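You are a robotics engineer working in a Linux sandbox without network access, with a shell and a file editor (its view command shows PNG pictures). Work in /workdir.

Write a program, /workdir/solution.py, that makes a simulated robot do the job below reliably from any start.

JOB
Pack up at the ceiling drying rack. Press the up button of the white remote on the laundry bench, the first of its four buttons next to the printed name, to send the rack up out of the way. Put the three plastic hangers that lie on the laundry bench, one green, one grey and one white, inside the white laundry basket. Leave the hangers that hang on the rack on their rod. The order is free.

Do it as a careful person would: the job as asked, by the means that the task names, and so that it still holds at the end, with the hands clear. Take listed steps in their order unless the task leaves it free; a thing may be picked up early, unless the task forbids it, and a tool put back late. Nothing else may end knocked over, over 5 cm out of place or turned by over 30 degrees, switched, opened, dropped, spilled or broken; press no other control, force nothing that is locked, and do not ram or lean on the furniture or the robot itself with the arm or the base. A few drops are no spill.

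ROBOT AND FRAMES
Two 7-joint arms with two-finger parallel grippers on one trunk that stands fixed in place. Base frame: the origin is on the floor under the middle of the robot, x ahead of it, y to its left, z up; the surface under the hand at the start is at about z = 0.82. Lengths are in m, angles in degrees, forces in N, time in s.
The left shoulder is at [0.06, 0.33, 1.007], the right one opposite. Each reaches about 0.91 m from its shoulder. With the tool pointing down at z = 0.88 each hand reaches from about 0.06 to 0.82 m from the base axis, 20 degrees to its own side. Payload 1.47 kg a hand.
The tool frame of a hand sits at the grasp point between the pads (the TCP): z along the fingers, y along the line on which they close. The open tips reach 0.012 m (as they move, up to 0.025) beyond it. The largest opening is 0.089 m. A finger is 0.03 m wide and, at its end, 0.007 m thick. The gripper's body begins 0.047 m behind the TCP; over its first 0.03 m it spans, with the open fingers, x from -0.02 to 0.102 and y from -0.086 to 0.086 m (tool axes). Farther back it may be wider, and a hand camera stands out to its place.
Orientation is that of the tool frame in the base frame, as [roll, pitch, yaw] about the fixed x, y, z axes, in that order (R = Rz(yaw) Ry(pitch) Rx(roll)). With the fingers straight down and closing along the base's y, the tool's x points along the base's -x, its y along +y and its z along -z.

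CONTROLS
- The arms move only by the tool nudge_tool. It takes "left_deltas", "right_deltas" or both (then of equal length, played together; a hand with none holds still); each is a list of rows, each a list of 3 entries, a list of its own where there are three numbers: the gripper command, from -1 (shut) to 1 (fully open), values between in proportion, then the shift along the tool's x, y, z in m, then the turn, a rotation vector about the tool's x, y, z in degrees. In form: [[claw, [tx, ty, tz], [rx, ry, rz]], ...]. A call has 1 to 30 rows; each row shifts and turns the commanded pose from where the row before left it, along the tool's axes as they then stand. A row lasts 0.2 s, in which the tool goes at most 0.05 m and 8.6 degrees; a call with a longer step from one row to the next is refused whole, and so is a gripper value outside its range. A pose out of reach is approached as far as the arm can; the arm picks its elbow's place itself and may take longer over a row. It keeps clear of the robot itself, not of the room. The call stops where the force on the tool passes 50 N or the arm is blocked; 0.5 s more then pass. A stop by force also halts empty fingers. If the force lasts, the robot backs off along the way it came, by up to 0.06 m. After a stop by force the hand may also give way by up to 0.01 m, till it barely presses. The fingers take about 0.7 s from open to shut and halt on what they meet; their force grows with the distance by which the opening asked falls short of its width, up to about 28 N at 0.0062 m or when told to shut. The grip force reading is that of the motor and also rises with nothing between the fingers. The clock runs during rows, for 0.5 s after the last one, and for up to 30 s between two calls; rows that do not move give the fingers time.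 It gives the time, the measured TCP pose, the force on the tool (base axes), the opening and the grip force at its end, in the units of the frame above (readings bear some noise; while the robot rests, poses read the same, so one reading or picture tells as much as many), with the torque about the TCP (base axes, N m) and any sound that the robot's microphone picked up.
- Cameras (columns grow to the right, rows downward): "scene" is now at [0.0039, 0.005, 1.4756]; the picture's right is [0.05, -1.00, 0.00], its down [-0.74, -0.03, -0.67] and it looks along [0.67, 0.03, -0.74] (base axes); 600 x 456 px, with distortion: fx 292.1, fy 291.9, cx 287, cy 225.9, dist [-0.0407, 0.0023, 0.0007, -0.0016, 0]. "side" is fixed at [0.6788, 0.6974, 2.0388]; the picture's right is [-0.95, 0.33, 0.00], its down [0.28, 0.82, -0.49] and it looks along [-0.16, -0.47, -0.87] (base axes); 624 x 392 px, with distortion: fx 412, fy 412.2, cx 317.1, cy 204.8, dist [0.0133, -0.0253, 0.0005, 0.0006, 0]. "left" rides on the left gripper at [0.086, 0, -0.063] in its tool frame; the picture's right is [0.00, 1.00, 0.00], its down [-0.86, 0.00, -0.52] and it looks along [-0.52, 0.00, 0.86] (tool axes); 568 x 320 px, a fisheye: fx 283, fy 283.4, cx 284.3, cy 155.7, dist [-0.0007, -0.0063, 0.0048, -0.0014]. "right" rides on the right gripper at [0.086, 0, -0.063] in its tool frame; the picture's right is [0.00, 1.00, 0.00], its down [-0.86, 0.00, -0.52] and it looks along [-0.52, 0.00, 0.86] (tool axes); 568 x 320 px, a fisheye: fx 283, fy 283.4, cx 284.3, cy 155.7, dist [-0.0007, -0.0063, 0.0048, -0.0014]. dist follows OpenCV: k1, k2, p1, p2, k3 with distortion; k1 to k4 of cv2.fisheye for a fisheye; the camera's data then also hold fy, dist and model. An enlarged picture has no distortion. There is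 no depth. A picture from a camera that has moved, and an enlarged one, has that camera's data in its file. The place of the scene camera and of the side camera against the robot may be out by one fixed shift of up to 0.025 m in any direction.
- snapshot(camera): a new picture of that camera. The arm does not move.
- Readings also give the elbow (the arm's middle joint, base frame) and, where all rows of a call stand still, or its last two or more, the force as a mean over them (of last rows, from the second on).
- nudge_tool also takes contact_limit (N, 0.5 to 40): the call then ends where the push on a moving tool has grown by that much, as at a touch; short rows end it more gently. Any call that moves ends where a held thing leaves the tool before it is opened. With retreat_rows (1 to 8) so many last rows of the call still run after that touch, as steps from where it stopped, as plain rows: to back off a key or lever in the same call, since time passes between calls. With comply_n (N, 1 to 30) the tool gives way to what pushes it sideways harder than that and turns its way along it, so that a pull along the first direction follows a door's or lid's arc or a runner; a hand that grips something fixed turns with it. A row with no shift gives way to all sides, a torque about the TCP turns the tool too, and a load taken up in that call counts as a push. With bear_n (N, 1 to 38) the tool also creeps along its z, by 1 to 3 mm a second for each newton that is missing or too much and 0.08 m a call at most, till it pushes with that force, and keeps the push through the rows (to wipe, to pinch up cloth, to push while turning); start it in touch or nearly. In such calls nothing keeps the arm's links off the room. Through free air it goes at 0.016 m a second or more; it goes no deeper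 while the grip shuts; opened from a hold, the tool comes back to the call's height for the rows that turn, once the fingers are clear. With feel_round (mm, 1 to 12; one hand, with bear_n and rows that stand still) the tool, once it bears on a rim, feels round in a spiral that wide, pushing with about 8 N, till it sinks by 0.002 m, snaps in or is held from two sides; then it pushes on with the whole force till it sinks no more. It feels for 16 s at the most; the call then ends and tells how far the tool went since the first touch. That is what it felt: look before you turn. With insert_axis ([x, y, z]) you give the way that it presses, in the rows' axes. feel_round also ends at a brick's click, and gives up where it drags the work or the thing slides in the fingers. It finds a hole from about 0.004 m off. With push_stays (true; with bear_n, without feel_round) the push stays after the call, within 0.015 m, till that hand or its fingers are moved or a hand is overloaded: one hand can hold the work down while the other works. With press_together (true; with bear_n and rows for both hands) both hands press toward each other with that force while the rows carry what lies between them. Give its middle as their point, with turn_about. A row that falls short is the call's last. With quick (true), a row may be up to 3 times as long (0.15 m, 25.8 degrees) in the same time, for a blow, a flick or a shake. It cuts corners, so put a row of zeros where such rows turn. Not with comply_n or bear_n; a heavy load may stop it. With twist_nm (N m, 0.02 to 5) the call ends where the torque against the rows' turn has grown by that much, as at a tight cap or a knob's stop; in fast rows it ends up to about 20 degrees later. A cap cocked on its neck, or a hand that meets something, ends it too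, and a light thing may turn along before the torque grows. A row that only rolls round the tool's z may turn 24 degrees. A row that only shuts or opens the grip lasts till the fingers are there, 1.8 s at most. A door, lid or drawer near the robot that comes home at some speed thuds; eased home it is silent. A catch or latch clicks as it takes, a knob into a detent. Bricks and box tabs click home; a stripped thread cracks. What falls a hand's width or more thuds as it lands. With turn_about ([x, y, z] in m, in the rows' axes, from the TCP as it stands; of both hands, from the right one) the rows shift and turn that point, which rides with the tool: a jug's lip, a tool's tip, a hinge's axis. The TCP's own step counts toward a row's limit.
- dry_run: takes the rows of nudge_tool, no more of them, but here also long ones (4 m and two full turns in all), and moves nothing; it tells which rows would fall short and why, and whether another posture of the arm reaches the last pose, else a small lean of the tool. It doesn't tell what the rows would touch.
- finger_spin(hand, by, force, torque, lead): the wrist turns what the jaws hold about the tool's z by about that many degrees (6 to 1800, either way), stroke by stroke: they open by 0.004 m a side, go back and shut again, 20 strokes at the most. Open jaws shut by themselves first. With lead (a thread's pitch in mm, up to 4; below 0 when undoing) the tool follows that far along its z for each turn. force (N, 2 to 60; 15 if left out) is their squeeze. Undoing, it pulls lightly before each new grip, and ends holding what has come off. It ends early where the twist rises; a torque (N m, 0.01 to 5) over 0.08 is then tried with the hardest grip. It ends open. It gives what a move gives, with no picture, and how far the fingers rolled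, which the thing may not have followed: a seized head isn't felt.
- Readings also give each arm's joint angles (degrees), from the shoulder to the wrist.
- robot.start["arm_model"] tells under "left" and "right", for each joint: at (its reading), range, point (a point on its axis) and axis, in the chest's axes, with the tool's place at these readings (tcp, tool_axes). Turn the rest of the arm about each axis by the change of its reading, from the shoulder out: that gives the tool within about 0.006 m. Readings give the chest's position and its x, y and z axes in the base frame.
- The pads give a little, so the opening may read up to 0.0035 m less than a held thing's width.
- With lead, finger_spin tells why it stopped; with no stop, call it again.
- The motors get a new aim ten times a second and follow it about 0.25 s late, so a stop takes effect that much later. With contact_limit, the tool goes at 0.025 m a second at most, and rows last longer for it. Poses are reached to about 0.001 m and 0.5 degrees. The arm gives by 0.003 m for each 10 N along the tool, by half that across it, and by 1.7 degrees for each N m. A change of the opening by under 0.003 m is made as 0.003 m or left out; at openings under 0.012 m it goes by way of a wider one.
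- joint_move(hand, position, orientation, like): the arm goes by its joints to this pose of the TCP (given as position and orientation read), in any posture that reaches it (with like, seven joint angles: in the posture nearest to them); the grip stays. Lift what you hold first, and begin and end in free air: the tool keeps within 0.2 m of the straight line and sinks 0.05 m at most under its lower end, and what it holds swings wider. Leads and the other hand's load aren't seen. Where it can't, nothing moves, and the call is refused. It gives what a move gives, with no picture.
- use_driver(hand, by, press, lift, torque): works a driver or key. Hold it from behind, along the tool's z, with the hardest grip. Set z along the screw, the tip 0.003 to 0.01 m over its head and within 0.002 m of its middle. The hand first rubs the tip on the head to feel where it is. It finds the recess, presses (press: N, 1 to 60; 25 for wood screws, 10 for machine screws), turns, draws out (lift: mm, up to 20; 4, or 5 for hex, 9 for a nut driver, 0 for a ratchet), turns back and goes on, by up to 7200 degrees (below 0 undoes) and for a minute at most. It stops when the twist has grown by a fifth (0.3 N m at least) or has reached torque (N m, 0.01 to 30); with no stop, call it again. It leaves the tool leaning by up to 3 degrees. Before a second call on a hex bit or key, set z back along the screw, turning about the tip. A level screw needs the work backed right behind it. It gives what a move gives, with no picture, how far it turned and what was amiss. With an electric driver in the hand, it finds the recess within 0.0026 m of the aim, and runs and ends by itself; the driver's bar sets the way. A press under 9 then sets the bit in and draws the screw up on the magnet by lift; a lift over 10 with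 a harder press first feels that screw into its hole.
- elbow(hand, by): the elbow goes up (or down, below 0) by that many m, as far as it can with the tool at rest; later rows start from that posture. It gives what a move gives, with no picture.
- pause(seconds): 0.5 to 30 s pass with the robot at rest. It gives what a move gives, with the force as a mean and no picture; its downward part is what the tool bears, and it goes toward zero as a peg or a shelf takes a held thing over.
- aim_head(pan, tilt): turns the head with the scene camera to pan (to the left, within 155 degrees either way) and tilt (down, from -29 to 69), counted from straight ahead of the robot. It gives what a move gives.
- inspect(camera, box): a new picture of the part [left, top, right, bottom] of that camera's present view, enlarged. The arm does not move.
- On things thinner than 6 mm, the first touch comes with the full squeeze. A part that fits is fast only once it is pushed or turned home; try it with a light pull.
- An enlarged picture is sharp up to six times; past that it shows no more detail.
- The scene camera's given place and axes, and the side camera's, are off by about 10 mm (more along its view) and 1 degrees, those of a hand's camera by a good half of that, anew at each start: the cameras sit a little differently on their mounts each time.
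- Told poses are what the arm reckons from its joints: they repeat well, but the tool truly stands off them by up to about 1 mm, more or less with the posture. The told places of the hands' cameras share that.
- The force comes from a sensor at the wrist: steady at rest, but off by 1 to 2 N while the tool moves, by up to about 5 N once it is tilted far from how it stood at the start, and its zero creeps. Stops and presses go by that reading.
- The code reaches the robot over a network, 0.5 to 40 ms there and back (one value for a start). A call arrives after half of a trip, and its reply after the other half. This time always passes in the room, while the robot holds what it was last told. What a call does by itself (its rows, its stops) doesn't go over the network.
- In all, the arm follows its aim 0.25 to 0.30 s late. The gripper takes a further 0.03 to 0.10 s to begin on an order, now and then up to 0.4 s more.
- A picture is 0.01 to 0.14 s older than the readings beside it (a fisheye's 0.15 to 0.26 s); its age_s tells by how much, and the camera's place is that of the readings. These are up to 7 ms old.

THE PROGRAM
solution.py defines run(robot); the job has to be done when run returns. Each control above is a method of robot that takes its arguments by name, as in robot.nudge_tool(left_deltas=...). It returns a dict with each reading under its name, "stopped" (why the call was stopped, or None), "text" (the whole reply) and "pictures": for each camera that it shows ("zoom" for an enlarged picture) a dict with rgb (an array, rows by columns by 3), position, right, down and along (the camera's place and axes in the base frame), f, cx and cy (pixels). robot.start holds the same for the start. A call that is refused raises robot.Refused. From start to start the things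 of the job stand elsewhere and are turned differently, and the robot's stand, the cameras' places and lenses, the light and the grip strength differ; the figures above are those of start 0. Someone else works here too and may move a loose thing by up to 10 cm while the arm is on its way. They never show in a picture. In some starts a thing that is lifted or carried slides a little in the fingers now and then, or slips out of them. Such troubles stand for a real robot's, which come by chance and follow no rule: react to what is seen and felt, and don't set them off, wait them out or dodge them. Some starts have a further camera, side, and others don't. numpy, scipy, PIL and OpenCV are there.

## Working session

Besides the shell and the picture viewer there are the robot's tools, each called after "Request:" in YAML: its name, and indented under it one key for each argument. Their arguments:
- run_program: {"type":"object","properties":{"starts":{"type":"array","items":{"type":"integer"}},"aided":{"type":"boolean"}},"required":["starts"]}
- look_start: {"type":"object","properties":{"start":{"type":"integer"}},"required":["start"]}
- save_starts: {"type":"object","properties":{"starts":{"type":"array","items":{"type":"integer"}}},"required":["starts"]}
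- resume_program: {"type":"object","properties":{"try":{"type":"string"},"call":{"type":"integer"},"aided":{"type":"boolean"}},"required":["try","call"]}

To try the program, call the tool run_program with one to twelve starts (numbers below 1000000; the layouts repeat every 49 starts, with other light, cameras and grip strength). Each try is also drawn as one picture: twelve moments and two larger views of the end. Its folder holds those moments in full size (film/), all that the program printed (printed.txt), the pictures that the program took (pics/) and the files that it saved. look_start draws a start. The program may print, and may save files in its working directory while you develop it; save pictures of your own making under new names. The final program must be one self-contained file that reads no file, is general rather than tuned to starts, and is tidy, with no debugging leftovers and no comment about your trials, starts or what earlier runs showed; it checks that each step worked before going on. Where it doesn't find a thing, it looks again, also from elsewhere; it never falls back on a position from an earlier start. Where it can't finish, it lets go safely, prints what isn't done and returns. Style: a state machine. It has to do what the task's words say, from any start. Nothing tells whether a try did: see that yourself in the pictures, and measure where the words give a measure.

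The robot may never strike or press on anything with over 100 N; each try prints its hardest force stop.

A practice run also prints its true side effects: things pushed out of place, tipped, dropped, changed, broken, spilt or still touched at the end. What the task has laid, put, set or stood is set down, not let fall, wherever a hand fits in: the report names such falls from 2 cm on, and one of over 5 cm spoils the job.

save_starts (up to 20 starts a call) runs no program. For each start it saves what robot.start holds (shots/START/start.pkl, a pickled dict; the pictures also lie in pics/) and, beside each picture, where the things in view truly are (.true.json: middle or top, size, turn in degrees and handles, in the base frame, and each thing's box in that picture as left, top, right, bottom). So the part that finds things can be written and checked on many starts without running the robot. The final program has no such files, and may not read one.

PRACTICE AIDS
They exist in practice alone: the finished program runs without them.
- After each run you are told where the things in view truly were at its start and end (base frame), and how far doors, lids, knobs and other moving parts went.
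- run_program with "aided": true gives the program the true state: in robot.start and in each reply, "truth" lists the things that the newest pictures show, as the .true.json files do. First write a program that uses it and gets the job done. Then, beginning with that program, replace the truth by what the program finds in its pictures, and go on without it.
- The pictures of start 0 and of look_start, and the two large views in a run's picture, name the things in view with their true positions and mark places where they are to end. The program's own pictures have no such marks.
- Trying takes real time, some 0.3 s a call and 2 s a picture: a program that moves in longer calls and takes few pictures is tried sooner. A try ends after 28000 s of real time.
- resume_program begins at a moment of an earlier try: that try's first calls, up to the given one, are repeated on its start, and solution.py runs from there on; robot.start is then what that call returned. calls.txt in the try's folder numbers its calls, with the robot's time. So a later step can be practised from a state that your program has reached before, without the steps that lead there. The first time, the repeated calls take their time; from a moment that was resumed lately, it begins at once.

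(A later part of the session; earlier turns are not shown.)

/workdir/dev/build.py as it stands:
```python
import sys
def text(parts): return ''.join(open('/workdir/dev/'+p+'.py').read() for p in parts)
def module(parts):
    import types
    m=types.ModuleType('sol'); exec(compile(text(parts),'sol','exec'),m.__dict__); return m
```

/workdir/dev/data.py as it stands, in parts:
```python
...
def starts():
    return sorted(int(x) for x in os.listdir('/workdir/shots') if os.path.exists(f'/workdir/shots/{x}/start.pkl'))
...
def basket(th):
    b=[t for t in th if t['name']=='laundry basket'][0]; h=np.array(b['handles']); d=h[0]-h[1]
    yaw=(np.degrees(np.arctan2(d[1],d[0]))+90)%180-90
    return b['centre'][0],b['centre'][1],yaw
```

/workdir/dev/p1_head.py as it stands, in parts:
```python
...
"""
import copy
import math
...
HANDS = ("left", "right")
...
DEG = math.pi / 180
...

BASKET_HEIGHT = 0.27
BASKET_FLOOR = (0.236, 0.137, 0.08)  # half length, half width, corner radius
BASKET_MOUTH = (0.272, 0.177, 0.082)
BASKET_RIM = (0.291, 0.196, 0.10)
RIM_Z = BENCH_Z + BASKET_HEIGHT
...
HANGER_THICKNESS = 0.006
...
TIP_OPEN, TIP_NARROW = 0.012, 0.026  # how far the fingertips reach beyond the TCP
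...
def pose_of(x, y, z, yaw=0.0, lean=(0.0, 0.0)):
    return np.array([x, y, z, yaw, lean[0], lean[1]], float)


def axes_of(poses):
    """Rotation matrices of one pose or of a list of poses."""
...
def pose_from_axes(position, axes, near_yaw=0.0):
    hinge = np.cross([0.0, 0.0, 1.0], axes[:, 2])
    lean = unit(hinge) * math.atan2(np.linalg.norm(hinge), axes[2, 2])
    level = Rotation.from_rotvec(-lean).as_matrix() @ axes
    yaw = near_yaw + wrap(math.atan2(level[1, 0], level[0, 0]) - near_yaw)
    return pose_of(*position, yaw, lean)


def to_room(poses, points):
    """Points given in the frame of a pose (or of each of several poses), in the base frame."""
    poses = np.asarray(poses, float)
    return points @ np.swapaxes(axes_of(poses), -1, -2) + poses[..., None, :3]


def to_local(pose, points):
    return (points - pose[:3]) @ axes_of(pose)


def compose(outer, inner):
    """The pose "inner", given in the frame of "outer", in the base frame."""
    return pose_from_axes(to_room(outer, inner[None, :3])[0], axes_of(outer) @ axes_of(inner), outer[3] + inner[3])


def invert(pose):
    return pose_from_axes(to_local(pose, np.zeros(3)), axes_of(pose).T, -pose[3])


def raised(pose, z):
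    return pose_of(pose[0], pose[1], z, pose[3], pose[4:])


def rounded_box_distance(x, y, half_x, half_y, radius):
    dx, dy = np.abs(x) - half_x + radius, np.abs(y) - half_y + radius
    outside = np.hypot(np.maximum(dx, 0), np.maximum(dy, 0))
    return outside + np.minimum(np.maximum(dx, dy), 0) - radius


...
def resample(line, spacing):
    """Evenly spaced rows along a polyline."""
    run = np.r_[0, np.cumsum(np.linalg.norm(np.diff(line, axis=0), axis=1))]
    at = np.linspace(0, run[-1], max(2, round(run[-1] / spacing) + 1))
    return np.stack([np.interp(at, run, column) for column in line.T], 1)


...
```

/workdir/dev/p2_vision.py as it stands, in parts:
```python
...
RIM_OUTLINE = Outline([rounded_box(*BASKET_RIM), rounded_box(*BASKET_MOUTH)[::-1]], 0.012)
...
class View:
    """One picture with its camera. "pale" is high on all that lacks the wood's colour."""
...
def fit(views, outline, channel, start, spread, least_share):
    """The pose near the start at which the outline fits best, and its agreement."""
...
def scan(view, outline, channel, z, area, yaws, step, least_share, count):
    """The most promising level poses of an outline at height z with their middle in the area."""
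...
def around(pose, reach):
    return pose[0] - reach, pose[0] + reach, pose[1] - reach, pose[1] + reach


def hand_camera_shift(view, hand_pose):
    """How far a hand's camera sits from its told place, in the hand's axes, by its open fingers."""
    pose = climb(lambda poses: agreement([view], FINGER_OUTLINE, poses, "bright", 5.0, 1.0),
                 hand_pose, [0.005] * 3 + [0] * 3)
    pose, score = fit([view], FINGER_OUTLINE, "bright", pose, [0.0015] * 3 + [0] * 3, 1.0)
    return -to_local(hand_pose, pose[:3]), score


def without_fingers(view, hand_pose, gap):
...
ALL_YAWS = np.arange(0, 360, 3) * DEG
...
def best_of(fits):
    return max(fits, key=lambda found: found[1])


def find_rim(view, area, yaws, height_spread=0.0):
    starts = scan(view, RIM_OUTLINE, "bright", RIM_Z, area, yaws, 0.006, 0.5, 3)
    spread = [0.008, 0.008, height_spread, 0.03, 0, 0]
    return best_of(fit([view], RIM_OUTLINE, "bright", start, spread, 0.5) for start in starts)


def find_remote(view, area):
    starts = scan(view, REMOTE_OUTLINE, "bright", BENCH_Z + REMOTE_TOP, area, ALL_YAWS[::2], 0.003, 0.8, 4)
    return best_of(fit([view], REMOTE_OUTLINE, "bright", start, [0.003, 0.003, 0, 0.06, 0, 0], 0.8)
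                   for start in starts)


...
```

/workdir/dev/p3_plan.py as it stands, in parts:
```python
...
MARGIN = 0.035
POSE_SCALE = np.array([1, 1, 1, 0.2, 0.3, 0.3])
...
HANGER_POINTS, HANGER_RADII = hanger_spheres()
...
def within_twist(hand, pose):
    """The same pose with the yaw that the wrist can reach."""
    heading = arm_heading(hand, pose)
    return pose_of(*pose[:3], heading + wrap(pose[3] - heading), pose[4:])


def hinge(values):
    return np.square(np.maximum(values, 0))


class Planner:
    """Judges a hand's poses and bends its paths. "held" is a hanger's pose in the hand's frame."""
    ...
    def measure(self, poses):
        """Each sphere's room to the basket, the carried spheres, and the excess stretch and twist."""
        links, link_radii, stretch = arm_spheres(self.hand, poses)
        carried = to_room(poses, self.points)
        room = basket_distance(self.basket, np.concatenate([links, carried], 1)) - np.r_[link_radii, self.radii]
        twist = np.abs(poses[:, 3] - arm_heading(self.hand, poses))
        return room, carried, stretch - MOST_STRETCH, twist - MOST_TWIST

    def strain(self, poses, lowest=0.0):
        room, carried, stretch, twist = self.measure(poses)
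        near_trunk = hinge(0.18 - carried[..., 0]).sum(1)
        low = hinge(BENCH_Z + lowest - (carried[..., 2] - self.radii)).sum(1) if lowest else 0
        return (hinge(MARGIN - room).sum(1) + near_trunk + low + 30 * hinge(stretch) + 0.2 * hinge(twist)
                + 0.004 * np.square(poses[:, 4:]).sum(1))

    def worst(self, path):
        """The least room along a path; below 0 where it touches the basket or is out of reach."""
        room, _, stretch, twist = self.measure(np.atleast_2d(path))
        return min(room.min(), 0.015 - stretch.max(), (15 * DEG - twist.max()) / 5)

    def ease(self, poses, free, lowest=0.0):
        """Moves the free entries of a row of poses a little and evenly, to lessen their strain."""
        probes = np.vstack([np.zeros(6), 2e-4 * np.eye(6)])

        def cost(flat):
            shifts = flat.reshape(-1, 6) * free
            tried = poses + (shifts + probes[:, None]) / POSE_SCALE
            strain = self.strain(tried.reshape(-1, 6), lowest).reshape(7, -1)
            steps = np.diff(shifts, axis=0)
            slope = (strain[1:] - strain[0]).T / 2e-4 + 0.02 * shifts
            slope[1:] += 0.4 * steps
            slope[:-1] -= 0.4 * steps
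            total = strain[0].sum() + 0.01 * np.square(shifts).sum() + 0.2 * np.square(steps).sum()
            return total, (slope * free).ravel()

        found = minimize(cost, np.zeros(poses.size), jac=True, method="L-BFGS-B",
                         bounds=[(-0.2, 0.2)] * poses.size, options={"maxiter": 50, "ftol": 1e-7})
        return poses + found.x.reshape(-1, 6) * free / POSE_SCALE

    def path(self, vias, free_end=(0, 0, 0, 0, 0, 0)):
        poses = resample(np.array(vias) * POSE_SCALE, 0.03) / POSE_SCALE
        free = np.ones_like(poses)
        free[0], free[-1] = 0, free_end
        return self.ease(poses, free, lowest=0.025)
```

View /workdir/runs/008_start0/film.png

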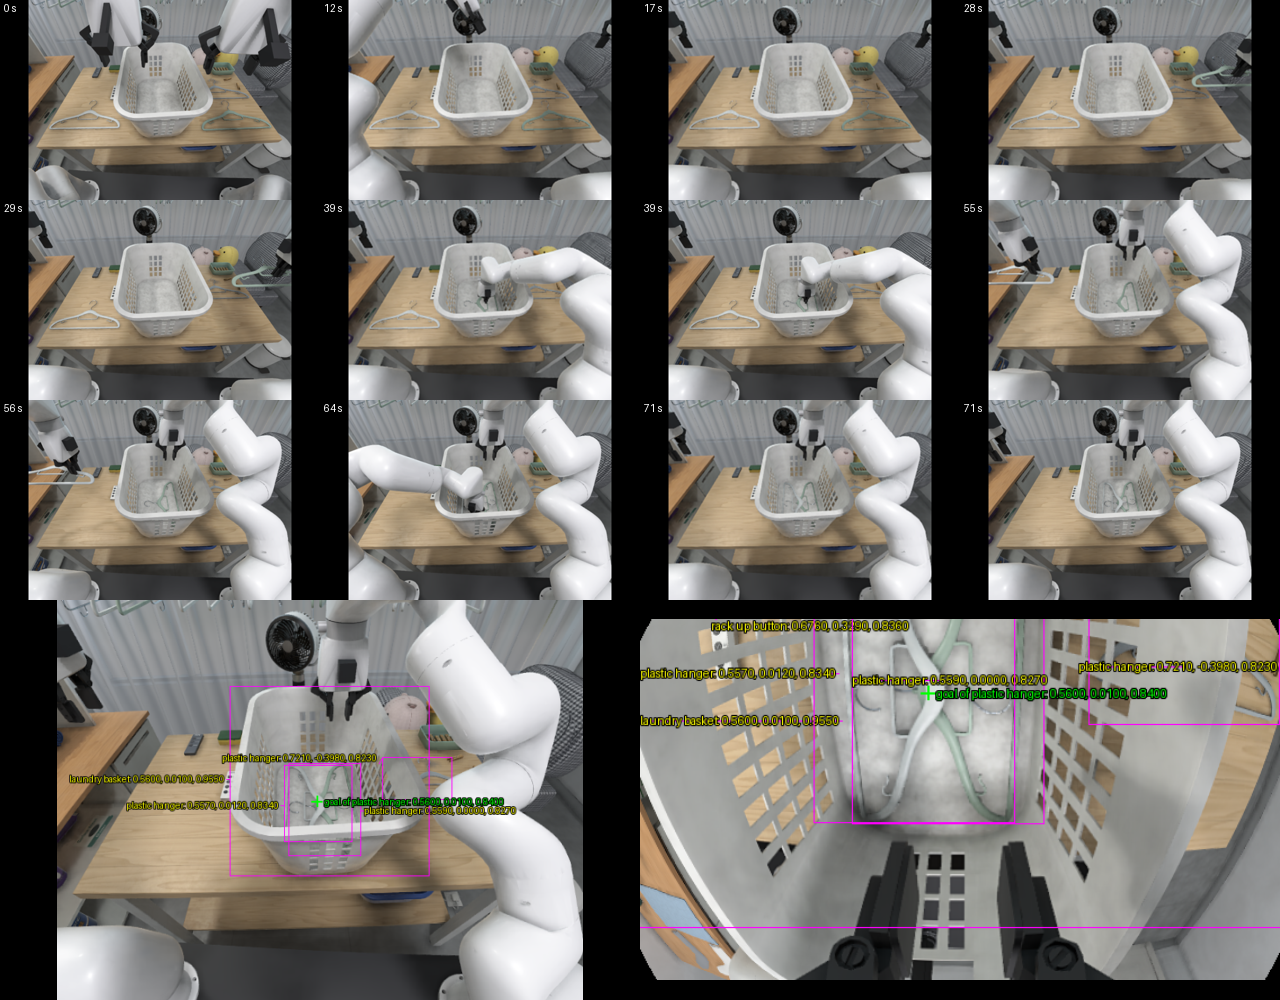

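```bash
cd /workdir/dev; cat >> p3_plan.py <<'EOF'

# ---------------------------------------------------------------- ways to move a hanger

GRASP_GAP = 0.036
GRASP_HEIGHT = TIP_NARROW - HANGER_THICKNESS / 2  # of the TCP over a gripped hanger's middle
HOVER_HEIGHT = 0.09
CARRY_Z = RIM_Z + 0.075
# Where a hanger can be pinched: x, y, the bar's heading, and a cost for being off its balance.
GRASP_SITES = [(0.0, -0.0425, 0.0, 0.0)] + [
    (sign * x, y, -sign * heading * DEG, cost) for sign in (-1, 1)
    for x, y, heading, cost in ((0.025, -0.0425, 0, 0.0001), (0.095, -0.0275, 16.5, 0.0003),
                                (0.130, -0.038, 18, 0.001))]


def beds(basket):
    """The two poses in which a hanger lies on the basket's floor."""
    floor = 0.004 + HANGER_THICKNESS / 2 - BASKET_HEIGHT
    return [compose(basket, pose_of(0, sign * 0.012, floor, (1 - sign) * math.pi / 2)) for sign in (1, -1)]


def way_out(basket, hanger):
    """The level shift after which a hanger beside the basket can rise past the rim."""
    points = to_room(hanger, HANGER_POINTS)
    headings = np.arange(0, 360, 10) * DEG
    shifts = np.arange(0, 0.25, 0.01)[:, None, None] * np.c_[np.cos(headings), np.sin(headings), 0 * headings]
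    shifts = shifts.reshape(-1, 3)
    local = to_local(basket, points + shifts[:, None])
    room = rounded_box_distance(local[..., 0], local[..., 1], *BASKET_RIM).min(1)
    return shifts[np.argmax(np.minimum(room, MARGIN + 0.005) - 0.3 * np.linalg.norm(shifts, axis=1))]


def carry_path(hand, basket, start, held, bed):
    """From a pose beside the basket or over it, down to the pose that lays the hanger on its bed."""
    planner = Planner(hand, basket, GRASP_GAP, held)
    end = within_twist(hand, compose(bed, invert(held)))
    above = raised(end, end[2] + 0.04)
    over = [raised(start, max(start[2], CARRY_Z)), raised(end, CARRY_Z)]
    path = np.vstack([planner.path([start, *over, above]), end])
    return path, planner.worst(path)


def grasp_options(basket, hanger):
    """Rows of cost, hand, the hand's pose in the hanger's frame and a bed, the cheapest first."""
    options = []
    for hand, (x, y, heading, cost), flip, bed in itertools.product(HANDS, GRASP_SITES, (0, math.pi), beds(basket)):
        grip = pose_of(x, y, GRASP_HEIGHT, heading + flip)
        take, put = (within_twist(hand, compose(pose, grip)) for pose in (hanger, bed))
        poses = np.array([take, raised(take, take[2] + HOVER_HEIGHT), put, raised(put, put[2] + 0.1)])
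        strain = Planner(hand, basket, GRASP_GAP).strain(poses).sum()
        options.append((cost + strain + 0.0002 * (take[3] - put[3]) ** 2, hand, grip, bed))
    return sorted(options, key=lambda option: option[0])
EOF
sed -i 's/^import copy$/import copy\nimport itertools/' p1_head.py
cat > t3.py <<'EOF'
from build import *; from data import *; import time,sys
m=module(['p1_head','p2_vision','p3_plan']); DEG=m.DEG
np.set_printoptions(precision=3,suppress=True,linewidth=200)
for n in (list(map(int,sys.argv[1:])) or starts()):
    if n>48 or n in (8,23): continue
    s,th=get(n); x,y,yaw=basket(th); B=m.pose_of(x,y,m.RIM_Z,yaw*DEG)
    for t in th:
        if t['name']!='plastic hanger' or t['centre'][2]>0.9: continue
        t0=time.time()
        H=m.pose_of(*t['centre'],t['yaw']*DEG)
        c,hand,grip,bed=m.grasp_options(B,H)[0]
        take=m.within_twist(hand,m.compose(H,grip)); sh=m.way_out(B,H)
        st=take+np.r_[sh[:2],0.02,0,0,0]
        path,w=m.carry_path(hand,B,st,m.invert(grip),bed)
        P=m.Planner(hand,B,m.GRASP_GAP)
        room,_,stretch,tw=P.measure(path)
        print(n,B[:2],H[:2],hand[0],grip[:2],'yaw %4.0f->%4.0f'%(take[3]/DEG,path[-1,3]/DEG),'c %.4f'%c,'out',sh[:2],'worst %.3f arm %.3f str %.3f lean %.0f'%(w,room.min(),stretch.max(),np.linalg.norm(path[:,4:],axis=1).max()/DEG),len(path),'%.1fs'%(time.time()-t0))
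EOF
python t3.py
```

```text
0 [0.56  0.016] [ 0.492 -0.424] r [ 0.    -0.043] yaw   94->   6 c 0.0005 out [-0.005 -0.009] worst 0.001 arm 0.035 str -0.022 lean 4 41 0.1s
0 [0.56  0.016] [ 0.721 -0.398] r [ 0.    -0.043] yaw   94->   6 c 0.0005 out [-0.003 -0.009] worst -0.026 arm -0.026 str -0.047 lean 48 40 0.2s
0 [0.56  0.016] [0.461 0.436] l [ 0.    -0.043] yaw  -86->   6 c 0.0005 out [0. 0.] worst 0.003 arm 0.044 str -0.046 lean 4 40 0.2s
1 [0.619 0.029] [ 0.503 -0.397] r [ 0.025 -0.043] yaw   88->  -1 c 0.0006 out [-0.008 -0.006] worst -0.012 arm -0.012 str -0.024 lean 42 41 0.2s
1 [0.619 0.029] [ 0.733 -0.393] r [ 0.025 -0.043] yaw   88->  -1 c 0.0006 out [-0.01  -0.017] worst -0.012 arm -0.012 str 0.000 lean 44 41 0.2s
1 [0.619 0.029] [0.557 0.462] l [ 0.    -0.043] yaw  -92->  -1 c 0.0005 out [0. 0.] worst -0.025 arm -0.025 str -0.027 lean 45 40 0.2s
2 [0.555 0.015] [ 0.428 -0.409] r [ 0.    -0.043] yaw   87->  -4 c 0.0005 out [0. 0.] worst 0.002 arm 0.033 str -0.031 lean 3 40 0.2s
2 [0.555 0.015] [ 0.658 -0.409] r [ 0.    -0.043] yaw   87->  -4 c 0.0005 out [-0.01  -0.017] worst -0.019 arm -0.019 str -0.002 lean 39 40 0.2s
2 [0.555 0.015] [0.497 0.449] l [ 0.    -0.043] yaw  -93->  -4 c 0.0005 out [0.008 0.006] worst 0.005 arm 0.045 str -0.022 lean 4 40 0.1s
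3 [0.664 0.035] [ 0.445 -0.41 ] r [ 0.095 -0.028] yaw   74-> -19 c 0.0012 out [0. 0.] worst -0.010 arm -0.010 str -0.051 lean 37 43 0.2s
3 [0.664 0.035] [ 0.675 -0.398] r [ 0.095 -0.028] yaw   74-> -19 c 0.0012 out [0. 0.] worst -0.000 arm 0.018 str -0.009 lean 4 43 0.2s
3 [0.664 0.035] [0.467 0.45 ] l [-0.025 -0.043] yaw  -89->  -2 c 0.0006 out [0. 0.] worst -0.016 arm -0.016 str -0.024 lean 44 41 0.2s
4 [0.673 0.064] [ 0.519 -0.399] r [-0.095 -0.028] yaw  -68->  22 c 0.0017 out [0. 0.] worst 0.005 arm 0.012 str -0.006 lean 18 37 0.1s
4 [0.673 0.064] [ 0.748 -0.37 ] r [-0.095 -0.028] yaw  -68->  22 c 0.0017 out [0. 0.] worst 0.004 arm 0.013 str 0.000 lean 17 37 0.1s
4 [0.673 0.064] [0.478 0.461] l [-0.025 -0.043] yaw  -85->   6 c 0.0006 out [0.005 0.009] worst -0.008 arm -0.008 str -0.027 lean 37 41 0.1s
5 [0.647 0.09 ] [ 0.505 -0.36 ] r [-0.095 -0.028] yaw  -68->  25 c 0.0016 out [0. 0.] worst 0.001 arm 0.014 str -0.021 lean 16 37 0.2s
5 [0.647 0.09 ] [ 0.733 -0.327] r [-0.095 -0.028] yaw  -68->  25 c 0.0016 out [-0.013 -0.015] worst 0.001 arm 0.014 str 0.000 lean 16 37 0.2s
5 [0.647 0.09 ] [0.448 0.499] l [ 0.    -0.043] yaw  -84->   9 c 0.0005 out [0. 0.] worst -0.016 arm -0.016 str -0.034 lean 33 41 0.2s
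6 [0.619 0.045] [ 0.511 -0.4  ] r [ 0.025 -0.043] yaw   93->   3 c 0.0006 out [0. 0.] worst -0.013 arm -0.013 str -0.022 lean 45 41 0.1s
6 [0.619 0.045] [ 0.741 -0.378] r [ 0.025 -0.043] yaw   93->   3 c 0.0006 out [-0.008 -0.006] worst -0.015 arm -0.015 str -0.007 lean 44 41 0.1s
6 [0.619 0.045] [0.498 0.461] l [ 0.    -0.043] yaw  -87->   3 c 0.0005 out [0.   0.01] worst -0.022 arm -0.022 str -0.034 lean 38 40 0.2s
7 [ 0.572 -0.016] [ 0.426 -0.427] r [ 0.    -0.043] yaw   85->  -4 c 0.0005 out [-0.017 -0.01 ] worst 0.003 arm 0.031 str -0.028 lean 4 41 0.1s
7 [ 0.572 -0.016] [ 0.656 -0.438] r [ 0.    -0.043] yaw   85->  -4 c 0.0005 out [-0.   -0.02] worst 0.002 arm 0.033 str 0.001 lean 3 40 0.2s
7 [ 0.572 -0.016] [0.535 0.426] l [ 0.    -0.043] yaw  -95->  -4 c 0.0005 out [0. 0.] worst 0.002 arm 0.037 str -0.005 lean 3 40 0.2s
9 [0.565 0.011] [ 0.472 -0.353] r [ 0.025 -0.043] yaw   96->  23 c 0.0004 out [-0.058 -0.069] worst 0.015 arm 0.045 str 0.000 lean 1 40 0.1s
9 [0.565 0.011] [ 0.703 -0.326] r [ 0.    -0.043] yaw   96->  23 c 0.0003 out [ 0.045 -0.078] worst -0.015 arm -0.015 str -0.001 lean 41 39 0.1s
9 [0.565 0.011] [0.41  0.506] l [ 0.    -0.043] yaw  -84->  23 c 0.0007 out [0. 0.] worst -0.005 arm -0.005 str -0.003 lean 11 44 0.2s
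10 [0.495 0.005] [ 0.401 -0.42 ] r [ 0.    -0.043] yaw   86->  -4 c 0.0005 out [-0.009 -0.003] worst 0.015 arm 0.046 str 0.000 lean 1 40 0.1s
10 [0.495 0.005] [ 0.632 -0.426] r [ 0.    -0.043] yaw   86->  -4 c 0.0005 out [-0.015 -0.013] worst 0.015 arm 0.046 str 0.000 lean 0 40 0.1s
10 [0.495 0.005] [0.493 0.436] l [ 0.    -0.043] yaw  -94->  -4 c 0.0005 out [0.009 0.005] worst 0.015 arm 0.046 str -0.000 lean 0 40 0.1s
11 [ 0.569 -0.054] [ 0.399 -0.479] r [ 0.    -0.043] yaw   86->  -5 c 0.0005 out [0. 0.] worst 0.003 arm 0.045 str -0.042 lean 4 41 0.1s
11 [ 0.569 -0.054] [ 0.629 -0.486] r [ 0.    -0.043] yaw   86->  -5 c 0.0005 out [-0.006 -0.008] worst 0.004 arm 0.031 str -0.009 lean 4 40 0.2s
11 [ 0.569 -0.054] [0.493 0.376] l [ 0.    -0.043] yaw  -94->  -5 c 0.0005 out [0.013 0.015] worst -0.028 arm -0.028 str -0.035 lean 46 40 0.1s
12 [ 0.596 -0.023] [ 0.486 -0.451] r [ 0.    -0.043] yaw   90->   2 c 0.0005 out [-0.002 -0.01 ] worst 0.001 arm 0.042 str -0.012 lean 4 40 0.2s
12 [ 0.596 -0.023] [ 0.716 -0.44 ] r [ 0.    -0.043] yaw   90->   2 c 0.0005 out [-0.01  -0.017] worst 0.000 arm 0.034 str -0.018 lean 3 40 0.1s
12 [ 0.596 -0.023] [0.511 0.409] l [ 0.    -0.043] yaw  -90->   2 c 0.0005 out [0. 0.] worst 0.001 arm 0.027 str -0.001 lean 4 40 0.1s
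13 [0.513 0.   ] [ 0.384 -0.416] r [ 0.    -0.043] yaw   85->  -2 c 0.0005 out [-0.01  -0.017] worst 0.015 arm 0.046 str 0.000 lean 1 40 0.1s
13 [0.513 0.   ] [ 0.614 -0.426] r [ 0.    -0.043] yaw   85->  -2 c 0.0005 out [-0.01  -0.017] worst 0.015 arm 0.046 str 0.000 lean 1 40 0.1s
13 [0.513 0.   ] [0.486 0.438] l [ 0.    -0.043] yaw  -95->  -2 c 0.0005 out [0. 0.] worst 0.015 arm 0.046 str 0.000 lean 1 40 0.1s
14 [0.573 0.011] [ 0.477 -0.43 ] r [ 0.    -0.043] yaw   92->   7 c 0.0004 out [-0.002 -0.01 ] worst 0.003 arm 0.035 str -0.015 lean 4 41 0.2s
14 [0.573 0.011] [ 0.707 -0.411] r [ 0.    -0.043] yaw   92->   7 c 0.0004 out [-0.006 -0.008] worst -0.009 arm 0.009 str -0.007 lean 3 40 0.2s
14 [0.573 0.011] [0.474 0.431] l [ 0.    -0.043] yaw  -88->   7 c 0.0005 out [0. 0.] worst 0.003 arm 0.031 str -0.031 lean 4 40 0.2s
15 [0.524 0.004] [ 0.448 -0.43 ] r [ 0.    -0.043] yaw   85->  -2 c 0.0005 out [0. 0.] worst 0.006 arm 0.046 str -0.032 lean 4 40 0.2s
15 [0.524 0.004] [ 0.678 -0.44 ] r [ 0.    -0.043] yaw   85->  -2 c 0.0005 out [0. 0.] worst 0.004 arm 0.034 str -0.000 lean 4 40 0.2s
15 [0.524 0.004] [0.552 0.424] l [ 0.    -0.043] yaw  -95->  -2 c 0.0005 out [0.005 0.009] worst 0.015 arm 0.045 str 0.000 lean 1 40 0.2s
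16 [ 0.501 -0.022] [ 0.45  -0.453] r [ 0.    -0.043] yaw   92->   2 c 0.0005 out [-0.009 -0.005] worst 0.018 arm 0.046 str -0.003 lean 0 40 0.1s
16 [ 0.501 -0.022] [ 0.68  -0.437] r [ 0.    -0.043] yaw   92->   2 c 0.0005 out [-0.013 -0.015] worst 0.015 arm 0.046 str 0.000 lean 1 40 0.1s
16 [ 0.501 -0.022] [0.457 0.407] l [ 0.    -0.043] yaw  -88->   2 c 0.0005 out [0.009 0.005] worst 0.015 arm 0.046 str 0.000 lean 1 40 0.1s
17 [0.527 0.008] [ 0.428 -0.438] r [ 0.    -0.043] yaw   84->  -7 c 0.0005 out [0. 0.] worst 0.003 arm 0.043 str -0.049 lean 4 41 0.1s
17 [0.527 0.008] [ 0.658 -0.452] r [ 0.    -0.043] yaw   84->  -7 c 0.0005 out [0. 0.] worst 0.004 arm 0.031 str -0.001 lean 4 41 0.2s
17 [0.527 0.008] [0.545 0.414] l [ 0.    -0.043] yaw  -96->  -7 c 0.0005 out [0.005 0.03 ] worst 0.015 arm 0.046 str 0.000 lean 1 40 0.1s
18 [0.632 0.028] [ 0.475 -0.424] r [ 0.025 -0.043] yaw   91->  -1 c 0.0006 out [0. 0.] worst -0.013 arm -0.013 str -0.001 lean 42 42 0.2s
18 [0.632 0.028] [ 0.705 -0.41 ] r [ 0.025 -0.043] yaw   91->  -1 c 0.0006 out [0. 0.] worst -0.013 arm -0.013 str 0.000 lean 50 41 0.1s
18 [0.632 0.028] [0.49  0.437] l [ 0.    -0.043] yaw  -89->  -1 c 0.0005 out [-0.007  0.019] worst -0.006 arm 0.007 str -0.022 lean 4 41 0.1s
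19 [ 0.553 -0.023] [ 0.49  -0.439] r [ 0.    -0.043] yaw   88->  -2 c 0.0005 out [-0.01  -0.017] worst 0.004 arm 0.045 str -0.028 lean 3 40 0.2s
19 [ 0.553 -0.023] [ 0.72  -0.438] r [ 0.    -0.043] yaw   88->  -2 c 0.0005 out [-0.005 -0.03 ] worst -0.007 arm 0.014 str -0.014 lean 5 40 0.2s
19 [ 0.553 -0.023] [0.554 0.419] l [ 0.    -0.043] yaw  -92->  -2 c 0.0005 out [0. 0.] worst 0.004 arm 0.043 str -0.008 lean 4 40 0.2s
20 [ 0.557 -0.021] [ 0.509 -0.427] r [ 0.    -0.043] yaw   88->  27 c 0.0003 out [-0.071 -0.084] worst 0.015 arm 0.046 str 0.000 lean 1 40 0.1s
20 [ 0.557 -0.021] [ 0.767 -0.457] r [ 0.    -0.043] yaw   90->  27 c 0.0002 out [0. 0.] worst 0.001 arm 0.042 str 0.000 lean 4 39 0.2s
20 [ 0.557 -0.021] [0.447 0.505] l [ 0.    -0.043] yaw  -85->  27 c 0.0008 out [0. 0.] worst -0.002 arm -0.002 str -0.006 lean 11 44 0.1s
22 [ 0.741 -0.074] [ 0.49  -0.494] r [-0.095 -0.028] yaw  -76->  14 c 0.0017 out [0. 0.] worst 0.005 arm 0.012 str -0.015 lean 6 37 0.2s
22 [ 0.741 -0.074] [ 0.72  -0.496] r [-0.095 -0.028] yaw  -76->  14 c 0.0017 out [-0.   -0.01] worst 0.004 arm 0.012 str -0.000 lean 17 36 0.2s
22 [ 0.741 -0.074] [0.564 0.363] l [ 0.13  -0.038] yaw   69-> -21 c 0.0068 out [0. 0.] worst -0.013 arm -0.013 str -0.003 lean 10 35 0.2s
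24 [ 0.569 -0.029] [ 0.475 -0.453] r [ 0.    -0.043] yaw   86->  -4 c 0.0005 out [-0.009 -0.003] worst 0.004 arm 0.044 str -0.037 lean 3 40 0.2s
24 [ 0.569 -0.029] [ 0.705 -0.46 ] r [ 0.    -0.043] yaw   86->  -4 c 0.0005 out [-0.015 -0.013] worst -0.004 arm 0.028 str -0.023 lean 4 40 0.1s
24 [ 0.569 -0.029] [0.568 0.402] l [ 0.    -0.043] yaw  -94->  -4 c 0.0005 out [0.009 0.005] worst -0.028 arm -0.028 str -0.040 lean 44 40 0.1s
25 [ 0.498 -0.004] [ 0.444 -0.435] r [ 0.    -0.043] yaw   91->   1 c 0.0005 out [-0.009 -0.005] worst 0.015 arm 0.046 str -0.000 lean 0 40 0.1s
25 [ 0.498 -0.004] [ 0.674 -0.42 ] r [ 0.    -0.043] yaw   91->   1 c 0.0005 out [-0.013 -0.015] worst 0.015 arm 0.046 str 0.000 lean 1 40 0.1s
25 [ 0.498 -0.004] [0.457 0.425] l [ 0.    -0.043] yaw  -89->   1 c 0.0005 out [0.009 0.005] worst 0.015 arm 0.046 str -0.000 lean 1 40 0.1s
26 [0.558 0.063] [ 0.518 -0.37 ] r [ 0.    -0.043] yaw   93->   3 c 0.0005 out [-0.009 -0.005] worst -0.028 arm -0.028 str -0.023 lean 44 40 0.1s
26 [0.558 0.063] [ 0.748 -0.348] r [ 0.    -0.043] yaw   93->   3 c 0.0005 out [-0.013 -0.015] worst -0.027 arm -0.027 str -0.000 lean 43 40 0.1s
26 [0.558 0.063] [0.503 0.49 ] l [ 0.    -0.043] yaw  -87->   3 c 0.0005 out [0.008 0.006] worst 0.015 arm 0.046 str 0.000 lean 1 40 0.1s
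28 [0.551 0.035] [ 0.528 -0.399] r [ 0.    -0.043] yaw   95->   5 c 0.0005 out [-0.008 -0.006] worst 0.002 arm 0.033 str -0.006 lean 3 40 0.1s
28 [0.551 0.035] [ 0.756 -0.368] r [ 0.    -0.043] yaw   95->   5 c 0.0005 out [-0.01  -0.017] worst -0.024 arm -0.024 str -0.007 lean 44 40 0.2s
28 [0.551 0.035] [0.478 0.46 ] l [ 0.    -0.043] yaw  -85->   5 c 0.0005 out [0.009 0.005] worst 0.005 arm 0.045 str -0.043 lean 3 40 0.2s
29 [0.518 0.009] [ 0.502 -0.426] r [ 0.    -0.043] yaw   96->   6 c 0.0005 out [-0.009 -0.005] worst 0.015 arm 0.044 str 0.000 lean 1 40 0.1s
29 [0.518 0.009] [ 0.729 -0.391] r [ 0.    -0.043] yaw   96->   6 c 0.0005 out [-0.01  -0.017] worst 0.002 arm 0.030 str -0.011 lean 4 40 0.1s
29 [0.518 0.009] [0.44  0.433] l [ 0.    -0.043] yaw  -84->   6 c 0.0005 out [0.009 0.005] worst 0.015 arm 0.046 str 0.000 lean 1 40 0.1s
30 [ 0.575 -0.022] [ 0.504 -0.45 ] r [ 0.    -0.043] yaw   89->  -1 c 0.0005 out [-0.009 -0.005] worst 0.003 arm 0.031 str -0.030 lean 4 40 0.2s
30 [ 0.575 -0.022] [ 0.734 -0.445] r [ 0.    -0.043] yaw   89->  -1 c 0.0005 out [-0.013 -0.015] worst -0.020 arm -0.020 str -0.009 lean 43 40 0.2s
30 [ 0.575 -0.022] [0.552 0.409] l [ 0.    -0.043] yaw  -91->  -1 c 0.0005 out [0.009 0.005] worst -0.023 arm -0.023 str -0.041 lean 44 40 0.2s
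31 [0.503 0.01 ] [ 0.436 -0.419] r [ 0.    -0.043] yaw   89->  -1 c 0.0005 out [-0.008 -0.006] worst 0.015 arm 0.046 str 0.000 lean 1 40 0.1s
31 [0.503 0.01 ] [ 0.666 -0.411] r [ 0.    -0.043] yaw   89->  -1 c 0.0005 out [-0.013 -0.015] worst 0.015 arm 0.046 str 0.000 lean 1 40 0.1s
31 [0.503 0.01 ] [0.474 0.441] l [ 0.    -0.043] yaw  -91->  -1 c 0.0005 out [0. 0.] worst 0.015 arm 0.046 str 0.000 lean 0 40 0.1s
34 [ 0.534 -0.004] [ 0.487 -0.436] r [ 0.    -0.043] yaw   92->   2 c 0.0005 out [-0.009 -0.005] worst 0.015 arm 0.044 str 0.000 lean 1 40 0.2s
34 [ 0.534 -0.004] [ 0.716 -0.417] r [ 0.    -0.043] yaw   92->   2 c 0.0005 out [-0.013 -0.015] worst 0.002 arm 0.031 str -0.011 lean 4 40 0.2s
34 [ 0.534 -0.004] [0.486 0.425] l [ 0.    -0.043] yaw  -88->   2 c 0.0005 out [0.009 0.005] worst 0.004 arm 0.045 str -0.033 lean 4 40 0.2s
35 [0.571 0.04 ] [ 0.533 -0.393] r [ 0.    -0.043] yaw   93->   3 c 0.0005 out [-0.008 -0.006] worst 0.001 arm 0.031 str -0.020 lean 6 40 0.1s
35 [0.571 0.04 ] [ 0.762 -0.37 ] r [ 0.    -0.043] yaw   93->   3 c 0.0005 out [-0.013 -0.015] worst -0.026 arm -0.026 str -0.004 lean 45 40 0.1s
35 [0.571 0.04 ] [0.513 0.467] l [ 0.    -0.043] yaw  -87->   3 c 0.0005 out [0.009 0.005] worst 0.002 arm 0.031 str -0.035 lean 4 40 0.1s
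36 [0.478 0.047] [ 0.449 -0.382] r [ 0.    -0.043] yaw   94->   5 c 0.0005 out [ 0.002 -0.01 ] worst 0.015 arm 0.046 str 0.000 lean 1 40 0.1s
36 [0.478 0.047] [ 0.678 -0.355] r [ 0.    -0.043] yaw   94->   5 c 0.0005 out [-0.007 -0.019] worst 0.015 arm 0.046 str 0.000 lean 1 40 0.2s
36 [0.478 0.047] [0.415 0.478] l [ 0.    -0.043] yaw  -86->   5 c 0.0005 out [0. 0.] worst 0.018 arm 0.046 str -0.027 lean 0 40 0.1s
37 [0.561 0.021] [ 0.482 -0.407] r [ 0.    -0.043] yaw   88->  -2 c 0.0005 out [-0.009 -0.003] worst 0.002 arm 0.043 str -0.032 lean 4 40 0.3s
37 [0.561 0.021] [ 0.712 -0.405] r [ 0.    -0.043] yaw   88->  -2 c 0.0005 out [-0.013 -0.015] worst 0.002 arm 0.031 str -0.000 lean 4 40 0.1s
37 [0.561 0.021] [0.545 0.452] l [ 0.    -0.043] yaw  -92->  -2 c 0.0005 out [0.009 0.005] worst 0.006 arm 0.045 str -0.023 lean 3 40 0.1s
38 [ 0.577 -0.017] [ 0.525 -0.449] r [ 0.    -0.043] yaw   91->   2 c 0.0005 out [-0.009 -0.005] worst 0.002 arm 0.033 str -0.019 lean 3 40 0.1s
38 [ 0.577 -0.017] [ 0.755 -0.433] r [ 0.    -0.043] yaw   91->   2 c 0.0005 out [-0.013 -0.015] worst -0.026 arm -0.026 str -0.003 lean 39 40 0.2s
38 [ 0.577 -0.017] [0.533 0.412] l [ 0.    -0.043] yaw  -89->   2 c 0.0005 out [0.009 0.003] worst -0.019 arm -0.019 str -0.043 lean 43 40 0.2s
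39 [0.519 0.059] [ 0.495 -0.374] r [ 0.    -0.043] yaw   95->   5 c 0.0005 out [-0.008 -0.006] worst 0.002 arm 0.043 str -0.019 lean 4 40 0.2s
39 [0.519 0.059] [ 0.723 -0.343] r [ 0.    -0.043] yaw   95->   5 c 0.0005 out [-0.01  -0.017] worst -0.024 arm -0.024 str -0.038 lean 46 40 0.1s
39 [0.519 0.059] [0.447 0.485] l [ 0.    -0.043] yaw  -85->   5 c 0.0005 out [0. 0.] worst 0.018 arm 0.046 str -0.007 lean 0 40 0.1s
40 [0.577 0.019] [ 0.501 -0.409] r [ 0.    -0.043] yaw   88->  -2 c 0.0005 out [-0.009 -0.005] worst -0.024 arm -0.024 str -0.040 lean 40 40 0.2s
40 [0.577 0.019] [ 0.731 -0.406] r [ 0.    -0.043] yaw   88->  -2 c 0.0005 out [-0.013 -0.015] worst -0.024 arm -0.024 str -0.009 lean 38 40 0.2s
40 [0.577 0.019] [0.558 0.45 ] l [ 0.    -0.043] yaw  -92->  -2 c 0.0005 out [0.009 0.003] worst 0.004 arm 0.034 str -0.011 lean 4 40 0.1s
41 [ 0.577 -0.018] [ 0.523 -0.449] r [ 0.    -0.043] yaw   91->   1 c 0.0005 out [-0.009 -0.005] worst 0.002 arm 0.032 str -0.018 lean 3 40 0.2s
41 [ 0.577 -0.018] [ 0.752 -0.434] r [ 0.    -0.043] yaw   91->   1 c 0.0005 out [-0.013 -0.015] worst -0.028 arm -0.028 str -0.003 lean 41 40 0.1s
41 [ 0.577 -0.018] [0.536 0.412] l [ 0.    -0.043] yaw  -89->   1 c 0.0005 out [0.009 0.003] worst -0.019 arm -0.019 str -0.040 lean 44 40 0.1s
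42 [ 0.51  -0.031] [ 0.435 -0.459] r [ 0.    -0.043] yaw   88->  -2 c 0.0005 out [-0.009 -0.005] worst 0.015 arm 0.046 str -0.000 lean 0 40 0.1s
42 [ 0.51  -0.031] [ 0.666 -0.455] r [ 0.    -0.043] yaw   88->  -2 c 0.0005 out [-0.013 -0.015] worst 0.015 arm 0.046 str -0.000 lean 1 40 0.1s
42 [ 0.51  -0.031] [0.49 0.4 ] l [ 0.    -0.043] yaw  -92->  -2 c 0.0005 out [0. 0.] worst 0.005 arm 0.045 str -0.032 lean 4 40 0.1s
43 [ 0.531 -0.026] [ 0.432 -0.449] r [ 0.    -0.043] yaw   85->  -5 c 0.0005 out [-0.009 -0.005] worst 0.015 arm 0.046 str 0.000 lean 1 40 0.1s
43 [ 0.531 -0.026] [ 0.662 -0.459] r [ 0.    -0.043] yaw   85->  -5 c 0.0005 out [-0.015 -0.013] worst 0.015 arm 0.046 str 0.000 lean 1 40 0.1s
43 [ 0.531 -0.026] [0.535 0.405] l [ 0.    -0.043] yaw  -95->  -5 c 0.0005 out [0.009 0.003] worst 0.005 arm 0.046 str -0.023 lean 4 40 0.2s
44 [0.53  0.011] [ 0.488 -0.422] r [ 0.    -0.043] yaw   93->   3 c 0.0005 out [-0.009 -0.005] worst 0.004 arm 0.045 str -0.031 lean 4 40 0.1s
44 [0.53  0.011] [ 0.718 -0.4  ] r [ 0.    -0.043] yaw   93->   3 c 0.0005 out [-0.013 -0.015] worst 0.001 arm 0.031 str -0.015 lean 4 40 0.2s
44 [0.53  0.011] [0.475 0.439] l [ 0.    -0.043] yaw  -87->   3 c 0.0005 out [0.009 0.005] worst 0.007 arm 0.045 str -0.031 lean 4 40 0.1s
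45 [ 0.533 -0.021] [ 0.466 -0.451] r [ 0.    -0.043] yaw   89->  -1 c 0.0005 out [-0.009 -0.005] worst 0.015 arm 0.046 str 0.000 lean 1 40 0.1s
45 [ 0.533 -0.021] [ 0.697 -0.443] r [ 0.    -0.043] yaw   89->  -1 c 0.0005 out [-0.013 -0.015] worst 0.001 arm 0.043 str -0.020 lean 3 40 0.2s
45 [ 0.533 -0.021] [0.504 0.409] l [ 0.    -0.043] yaw  -91->  -1 c 0.0005 out [0.009 0.003] worst 0.005 arm 0.045 str -0.022 lean 3 40 0.1s
46 [ 0.56  -0.054] [ 0.435 -0.495] r [ 0.    -0.043] yaw   84->  -7 c 0.0005 out [0. 0.] worst 0.005 arm 0.046 str -0.043 lean 3 41 0.2s
46 [ 0.56  -0.054] [ 0.665 -0.51 ] r [ 0.    -0.043] yaw   84->  -7 c 0.0005 out [0. 0.] worst 0.005 arm 0.043 str -0.000 lean 4 40 0.2s
46 [ 0.56  -0.054] [0.558 0.357] l [ 0.    -0.043] yaw  -96->  -7 c 0.0005 out [0.005 0.03 ] worst -0.000 arm 0.039 str -0.009 lean 4 40 0.1s
47 [0.534 0.028] [ 0.514 -0.406] r [ 0.    -0.043] yaw   96->   6 c 0.0005 out [-0.009 -0.005] worst 0.004 arm 0.045 str -0.020 lean 3 40 0.3s
47 [0.534 0.028] [ 0.742 -0.374] r [ 0.    -0.043] yaw   96->   6 c 0.0005 out [ 0.002 -0.01 ] worst -0.024 arm -0.024 str -0.039 lean 45 40 0.1s
47 [0.534 0.028] [0.46  0.452] l [ 0.    -0.043] yaw  -84->   6 c 0.0005 out [0.008 0.006] worst 0.015 arm 0.046 str 0.000 lean 1 40 0.2s
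48 [ 0.547 -0.024] [ 0.476 -0.453] r [ 0.    -0.043] yaw   89->  -1 c 0.0005 out [-0.009 -0.005] worst 0.006 arm 0.046 str -0.028 lean 4 40 0.2s
48 [ 0.547 -0.024] [ 0.706 -0.447] r [ 0.    -0.043] yaw   89->  -1 c 0.0005 out [-0.013 -0.015] worst 0.002 arm 0.032 str -0.012 lean 4 40 0.1s
48 [ 0.547 -0.024] [0.522 0.407] l [ 0.    -0.043] yaw  -91->  -1 c 0.0005 out [0.009 0.003] worst 0.004 arm 0.044 str -0.014 lean 4 40 0.2s
```

```bash
cd /workdir/dev; python - <<'EOF'
s=open('p3_plan.py').read()
old=s[s.index("        found = minimize("):s.index("    def path(")]
new='''        shifts = np.zeros(poses.size)
        for _ in range(8):
            shifts = minimize(cost, shifts, jac=True, method="L-BFGS-B", bounds=np.c_[shifts - 0.015, shifts + 0.015],
                              options={"maxiter": 15, "ftol": 1e-9}).x
        return poses + shifts.reshape(-1, 6) * free / POSE_SCALE

'''
s=s.replace(old,new).replace("30 * hinge(stretch)","4 * hinge(stretch)").replace("0.004 * np.square(poses[:, 4:])","0.001 * np.square(poses[:, 4:])")
open('p3_plan.py','w').write(s)
EOF
python t3.py > /tmp/o.txt; awk '{for(i=1;i<=NF;i++) if($i=="worst" && $(i+1)<0.012) print}' /tmp/o.txt; wc -l /tmp/o.txt; head -12 /tmp/o.txt
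```

```text
22 [ 0.741 -0.074] [0.564 0.363] l [ 0.13  -0.038] yaw   69-> -21 c 0.0068 out [0. 0.] worst -0.013 arm -0.013 str 0.001 lean 8 35 0.3s
129 /tmp/o.txt
0 [0.56  0.016] [ 0.492 -0.424] r [ 0.    -0.043] yaw   94->   6 c 0.0005 out [-0.005 -0.009] worst 0.014 arm 0.045 str 0.001 lean 3 41 0.4s
0 [0.56  0.016] [ 0.721 -0.398] r [ 0.    -0.043] yaw   94->   6 c 0.0005 out [-0.003 -0.009] worst 0.014 arm 0.043 str 0.001 lean 4 40 0.4s
0 [0.56  0.016] [0.461 0.436] l [ 0.    -0.043] yaw  -86->   6 c 0.0005 out [0. 0.] worst 0.014 arm 0.045 str 0.001 lean 3 40 0.3s
1 [0.619 0.029] [ 0.503 -0.397] r [ 0.025 -0.043] yaw   88->  -1 c 0.0006 out [-0.008 -0.006] worst 0.014 arm 0.044 str 0.001 lean 7 41 0.3s
1 [0.619 0.029] [ 0.733 -0.393] r [ 0.025 -0.043] yaw   88->  -1 c 0.0006 out [-0.01  -0.017] worst 0.014 arm 0.042 str 0.001 lean 7 41 0.5s
1 [0.619 0.029] [0.557 0.462] l [ 0.    -0.043] yaw  -92->  -1 c 0.0005 out [0. 0.] worst 0.014 arm 0.045 str 0.001 lean 6 40 0.4s
2 [0.555 0.015] [ 0.428 -0.409] r [ 0.    -0.043] yaw   87->  -4 c 0.0005 out [0. 0.] worst 0.014 arm 0.044 str 0.001 lean 4 40 0.3s
2 [0.555 0.015] [ 0.658 -0.409] r [ 0.    -0.043] yaw   87->  -4 c 0.0005 out [-0.01  -0.017] worst 0.014 arm 0.044 str 0.001 lean 4 40 0.3s
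2 [0.555 0.015] [0.497 0.449] l [ 0.    -0.043] yaw  -93->  -4 c 0.0005 out [0.008 0.006] worst 0.015 arm 0.045 str 0.000 lean 3 40 0.4s
3 [0.664 0.035] [ 0.445 -0.41 ] r [ 0.095 -0.028] yaw   74-> -19 c 0.0012 out [0. 0.] worst 0.014 arm 0.018 str 0.001 lean 5 43 0.5s
3 [0.664 0.035] [ 0.675 -0.398] r [ 0.095 -0.028] yaw   74-> -19 c 0.0012 out [0. 0.] worst 0.014 arm 0.018 str 0.001 lean 4 43 0.4s
3 [0.664 0.035] [0.467 0.45 ] l [-0.025 -0.043] yaw  -89->  -2 c 0.0006 out [0. 0.] worst 0.014 arm 0.042 str 0.001 lean 8 41 0.3s
```

```bash
cd /workdir/dev; sed -i 's/max(2, round(run\[-1\] \/ spacing) + 1)/max(2, math.ceil(run[-1] \/ spacing) + 1)/' p1_head.py
cat > t1.py <<'EOF'
from build import *; from data import *; from cam import load; import time, glob,sys
from scipy.spatial.transform import Rotation as Rot
m=module(['p1_head','p2_vision','p3_plan']); S=[];E1=[];DEG=m.DEG
np.set_printoptions(precision=2,suppress=True,linewidth=200)
for n in (list(map(int,sys.argv[1:])) or starts()):
    s,th=get(n); x,y,yaw=basket(th); t0=time.time(); V=[]
    for c in ('left','right'):
        v=m.View(s['pictures'][c]); R=Rot.from_euler('xyz',s[c+'_orientation'],degrees=True).as_matrix()
        tool=m.pose_from_axes(s[c+'_position'],R*[1,-1,-1])
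        sh,sc=m.hand_camera_shift(v,tool); S.append(np.r_[sh*1000,sc]); v.position=v.position+m.axes_of(tool)@sh
        if sc<0.6: print('calib',n,c,sh*1000,sc)
        V.append(m.without_fingers(v,tool,0.0889))
    p,q=m.find_rim(V,m.BASKET_AREA,m.ALL_YAWS[:60]-90*DEG)
    sv=m.View(s['pictures']['scene']); ps,qs=m.find_rim([sv],m.around(p,0.06),p[3]+np.arange(-4,5,2)*DEG,0.01)
    e=np.r_[(ps[:3]-[x,y,1.09])*1000,np.degrees(ps[3])-yaw,qs,(p[:2]-[x,y])*1000,np.degrees(p[3])-yaw,q]
    if n%49 not in (8,23): E1.append(e)
    if n%49 in (8,23) or abs(e[5:7]).max()>4 or q<0.45 or qs<0.4: print(n,e,round(time.time()-t0,1))
S,E=map(np.array,(S,E1))
print(S.mean(0),S.std(0),np.abs(S).max(0),S[:,3].min())
print(E.mean(0),E.std(0),np.abs(E).max(0),E.min(0),sep='\n')
EOF
python - <<'EOF'
s=open('p2_vision.py').read()
old=s[s.index("def find_rim("):s.index("def find_remote(")]
new='''def find_rim(views, area, yaws, height_spread=0.0):
    starts = [start for view in views for start in scan(view, RIM_OUTLINE, "bright", RIM_Z, area, yaws, 0.006, 0.4, 3)]
    spread = [0.008, 0.008, height_spread, 0.03, 0, 0]
    return best_of(fit(views, RIM_OUTLINE, "bright", start, spread, 0.5 * len(views)) for start in starts)


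'''
s=s.replace(old,new); open('p2_vision.py','w').write(s)
s=open('p1_head.py').read()
s=s.replace("BASKET_HEIGHT = 0.27\n","BASKET_AREA = (0.30, 0.90, -0.35, 0.35)\nBASKET_HEIGHT = 0.27\n"); open('p1_head.py','w').write(s)
EOF
python t1.py
```

```text
1 [ 19.03 -27.02  15.13  -0.6    0.4    0.51   0.87  -0.22   0.59] 1.3
3 [-7.25 19.53 28.68 -0.99  0.35 -0.19  0.73 -0.79  0.41] 1.3
calib 6 right [ 6.01  2.56 -4.  ] 0.44197297009716363
calib 8 left [-2.1   9.01 13.19] 0.20111495034450638
8 [186.55 245.17   7.08  10.92   0.07 196.88 276.3    4.51   0.02] 1.2
16 [ 12.14 -11.09   2.96   0.11   0.66   1.59  -1.33  -0.69   0.42] 1.2
18 [ 9.19 -3.78  9.45  0.63  0.47 -1.69 -5.38 -0.59  0.52] 1.2
22 [ 2.98 -2.21  8.33  1.8   0.29 -1.92 -1.02  0.57  0.35] 1.3
23 [  4.06  90.77 -10.12  22.52   0.1  -32.11  88.17  16.28   0.15] 1.3
28 [ 8.45 -3.23 17.24  0.72  0.57 -1.81 -4.51 -0.78  0.62] 1.2
36 [ 1.31 11.04 12.05 -0.66  0.63  0.72  1.2   0.26  0.44] 1.2
38 [ -0.63  14.58 -14.1    0.86   0.36   0.25   0.48  -0.09   0.73] 1.2
39 [-2.76  6.01 15.81  0.22  0.72  1.17  1.76  0.36  0.42] 1.3
40 [42.45 -7.    7.62 -1.34  0.32  2.4  -1.67 -0.42  0.54] 1.3
50 [ 9.01 22.03 21.98  0.59  0.43 -2.9  -4.86 -0.43  0.55] 1.3
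calib 57 left [-14.43   9.65  -6.61] 0.16110939130042934
57 [ 17.32 -35.73 -31.77  -9.17   0.17  29.15 -55.16 -21.48   0.01] 1.2
71 [ 21.58   5.6  -12.74  -2.01   0.42  -0.42   0.94  -0.92   0.34] 1.2
72 [-28.35 -24.03 -23.03   0.96   0.15  15.04 -70.26  -0.09   0.13] 1.2
calib 106 left [ 13.06 -14.98  24.5 ] 0.242806632157206
106 [-54.69 -30.57   3.1   78.15   0.1  -46.55 -85.88  66.55   0.09] 1.2
118 [ 50.09  -4.43 -18.33   0.27   0.35  -0.68   2.55   0.25   0.63] 1.2
121 [ -52.79 -162.08   27.68   92.42    0.15  -29.28 -146.76   86.3     0.16] 1.2
[-0.36 -0.69 -0.58  0.82] [5.14 3.9  6.91 0.12] [14.43 14.98 24.5   0.91] 0.16110939130042934
[ 6.49  2.23  9.16  0.14  0.52 -0.3  -0.9  -0.19  0.56]
[14.05 12.79 10.84  0.7   0.1   1.39  1.89  0.42  0.09]
[50.09 27.89 28.68  2.01  0.72  3.16  5.38  1.34  0.73]
[-18.08 -27.02 -18.33  -2.01   0.29  -3.16  -5.38  -1.34   0.34]
```

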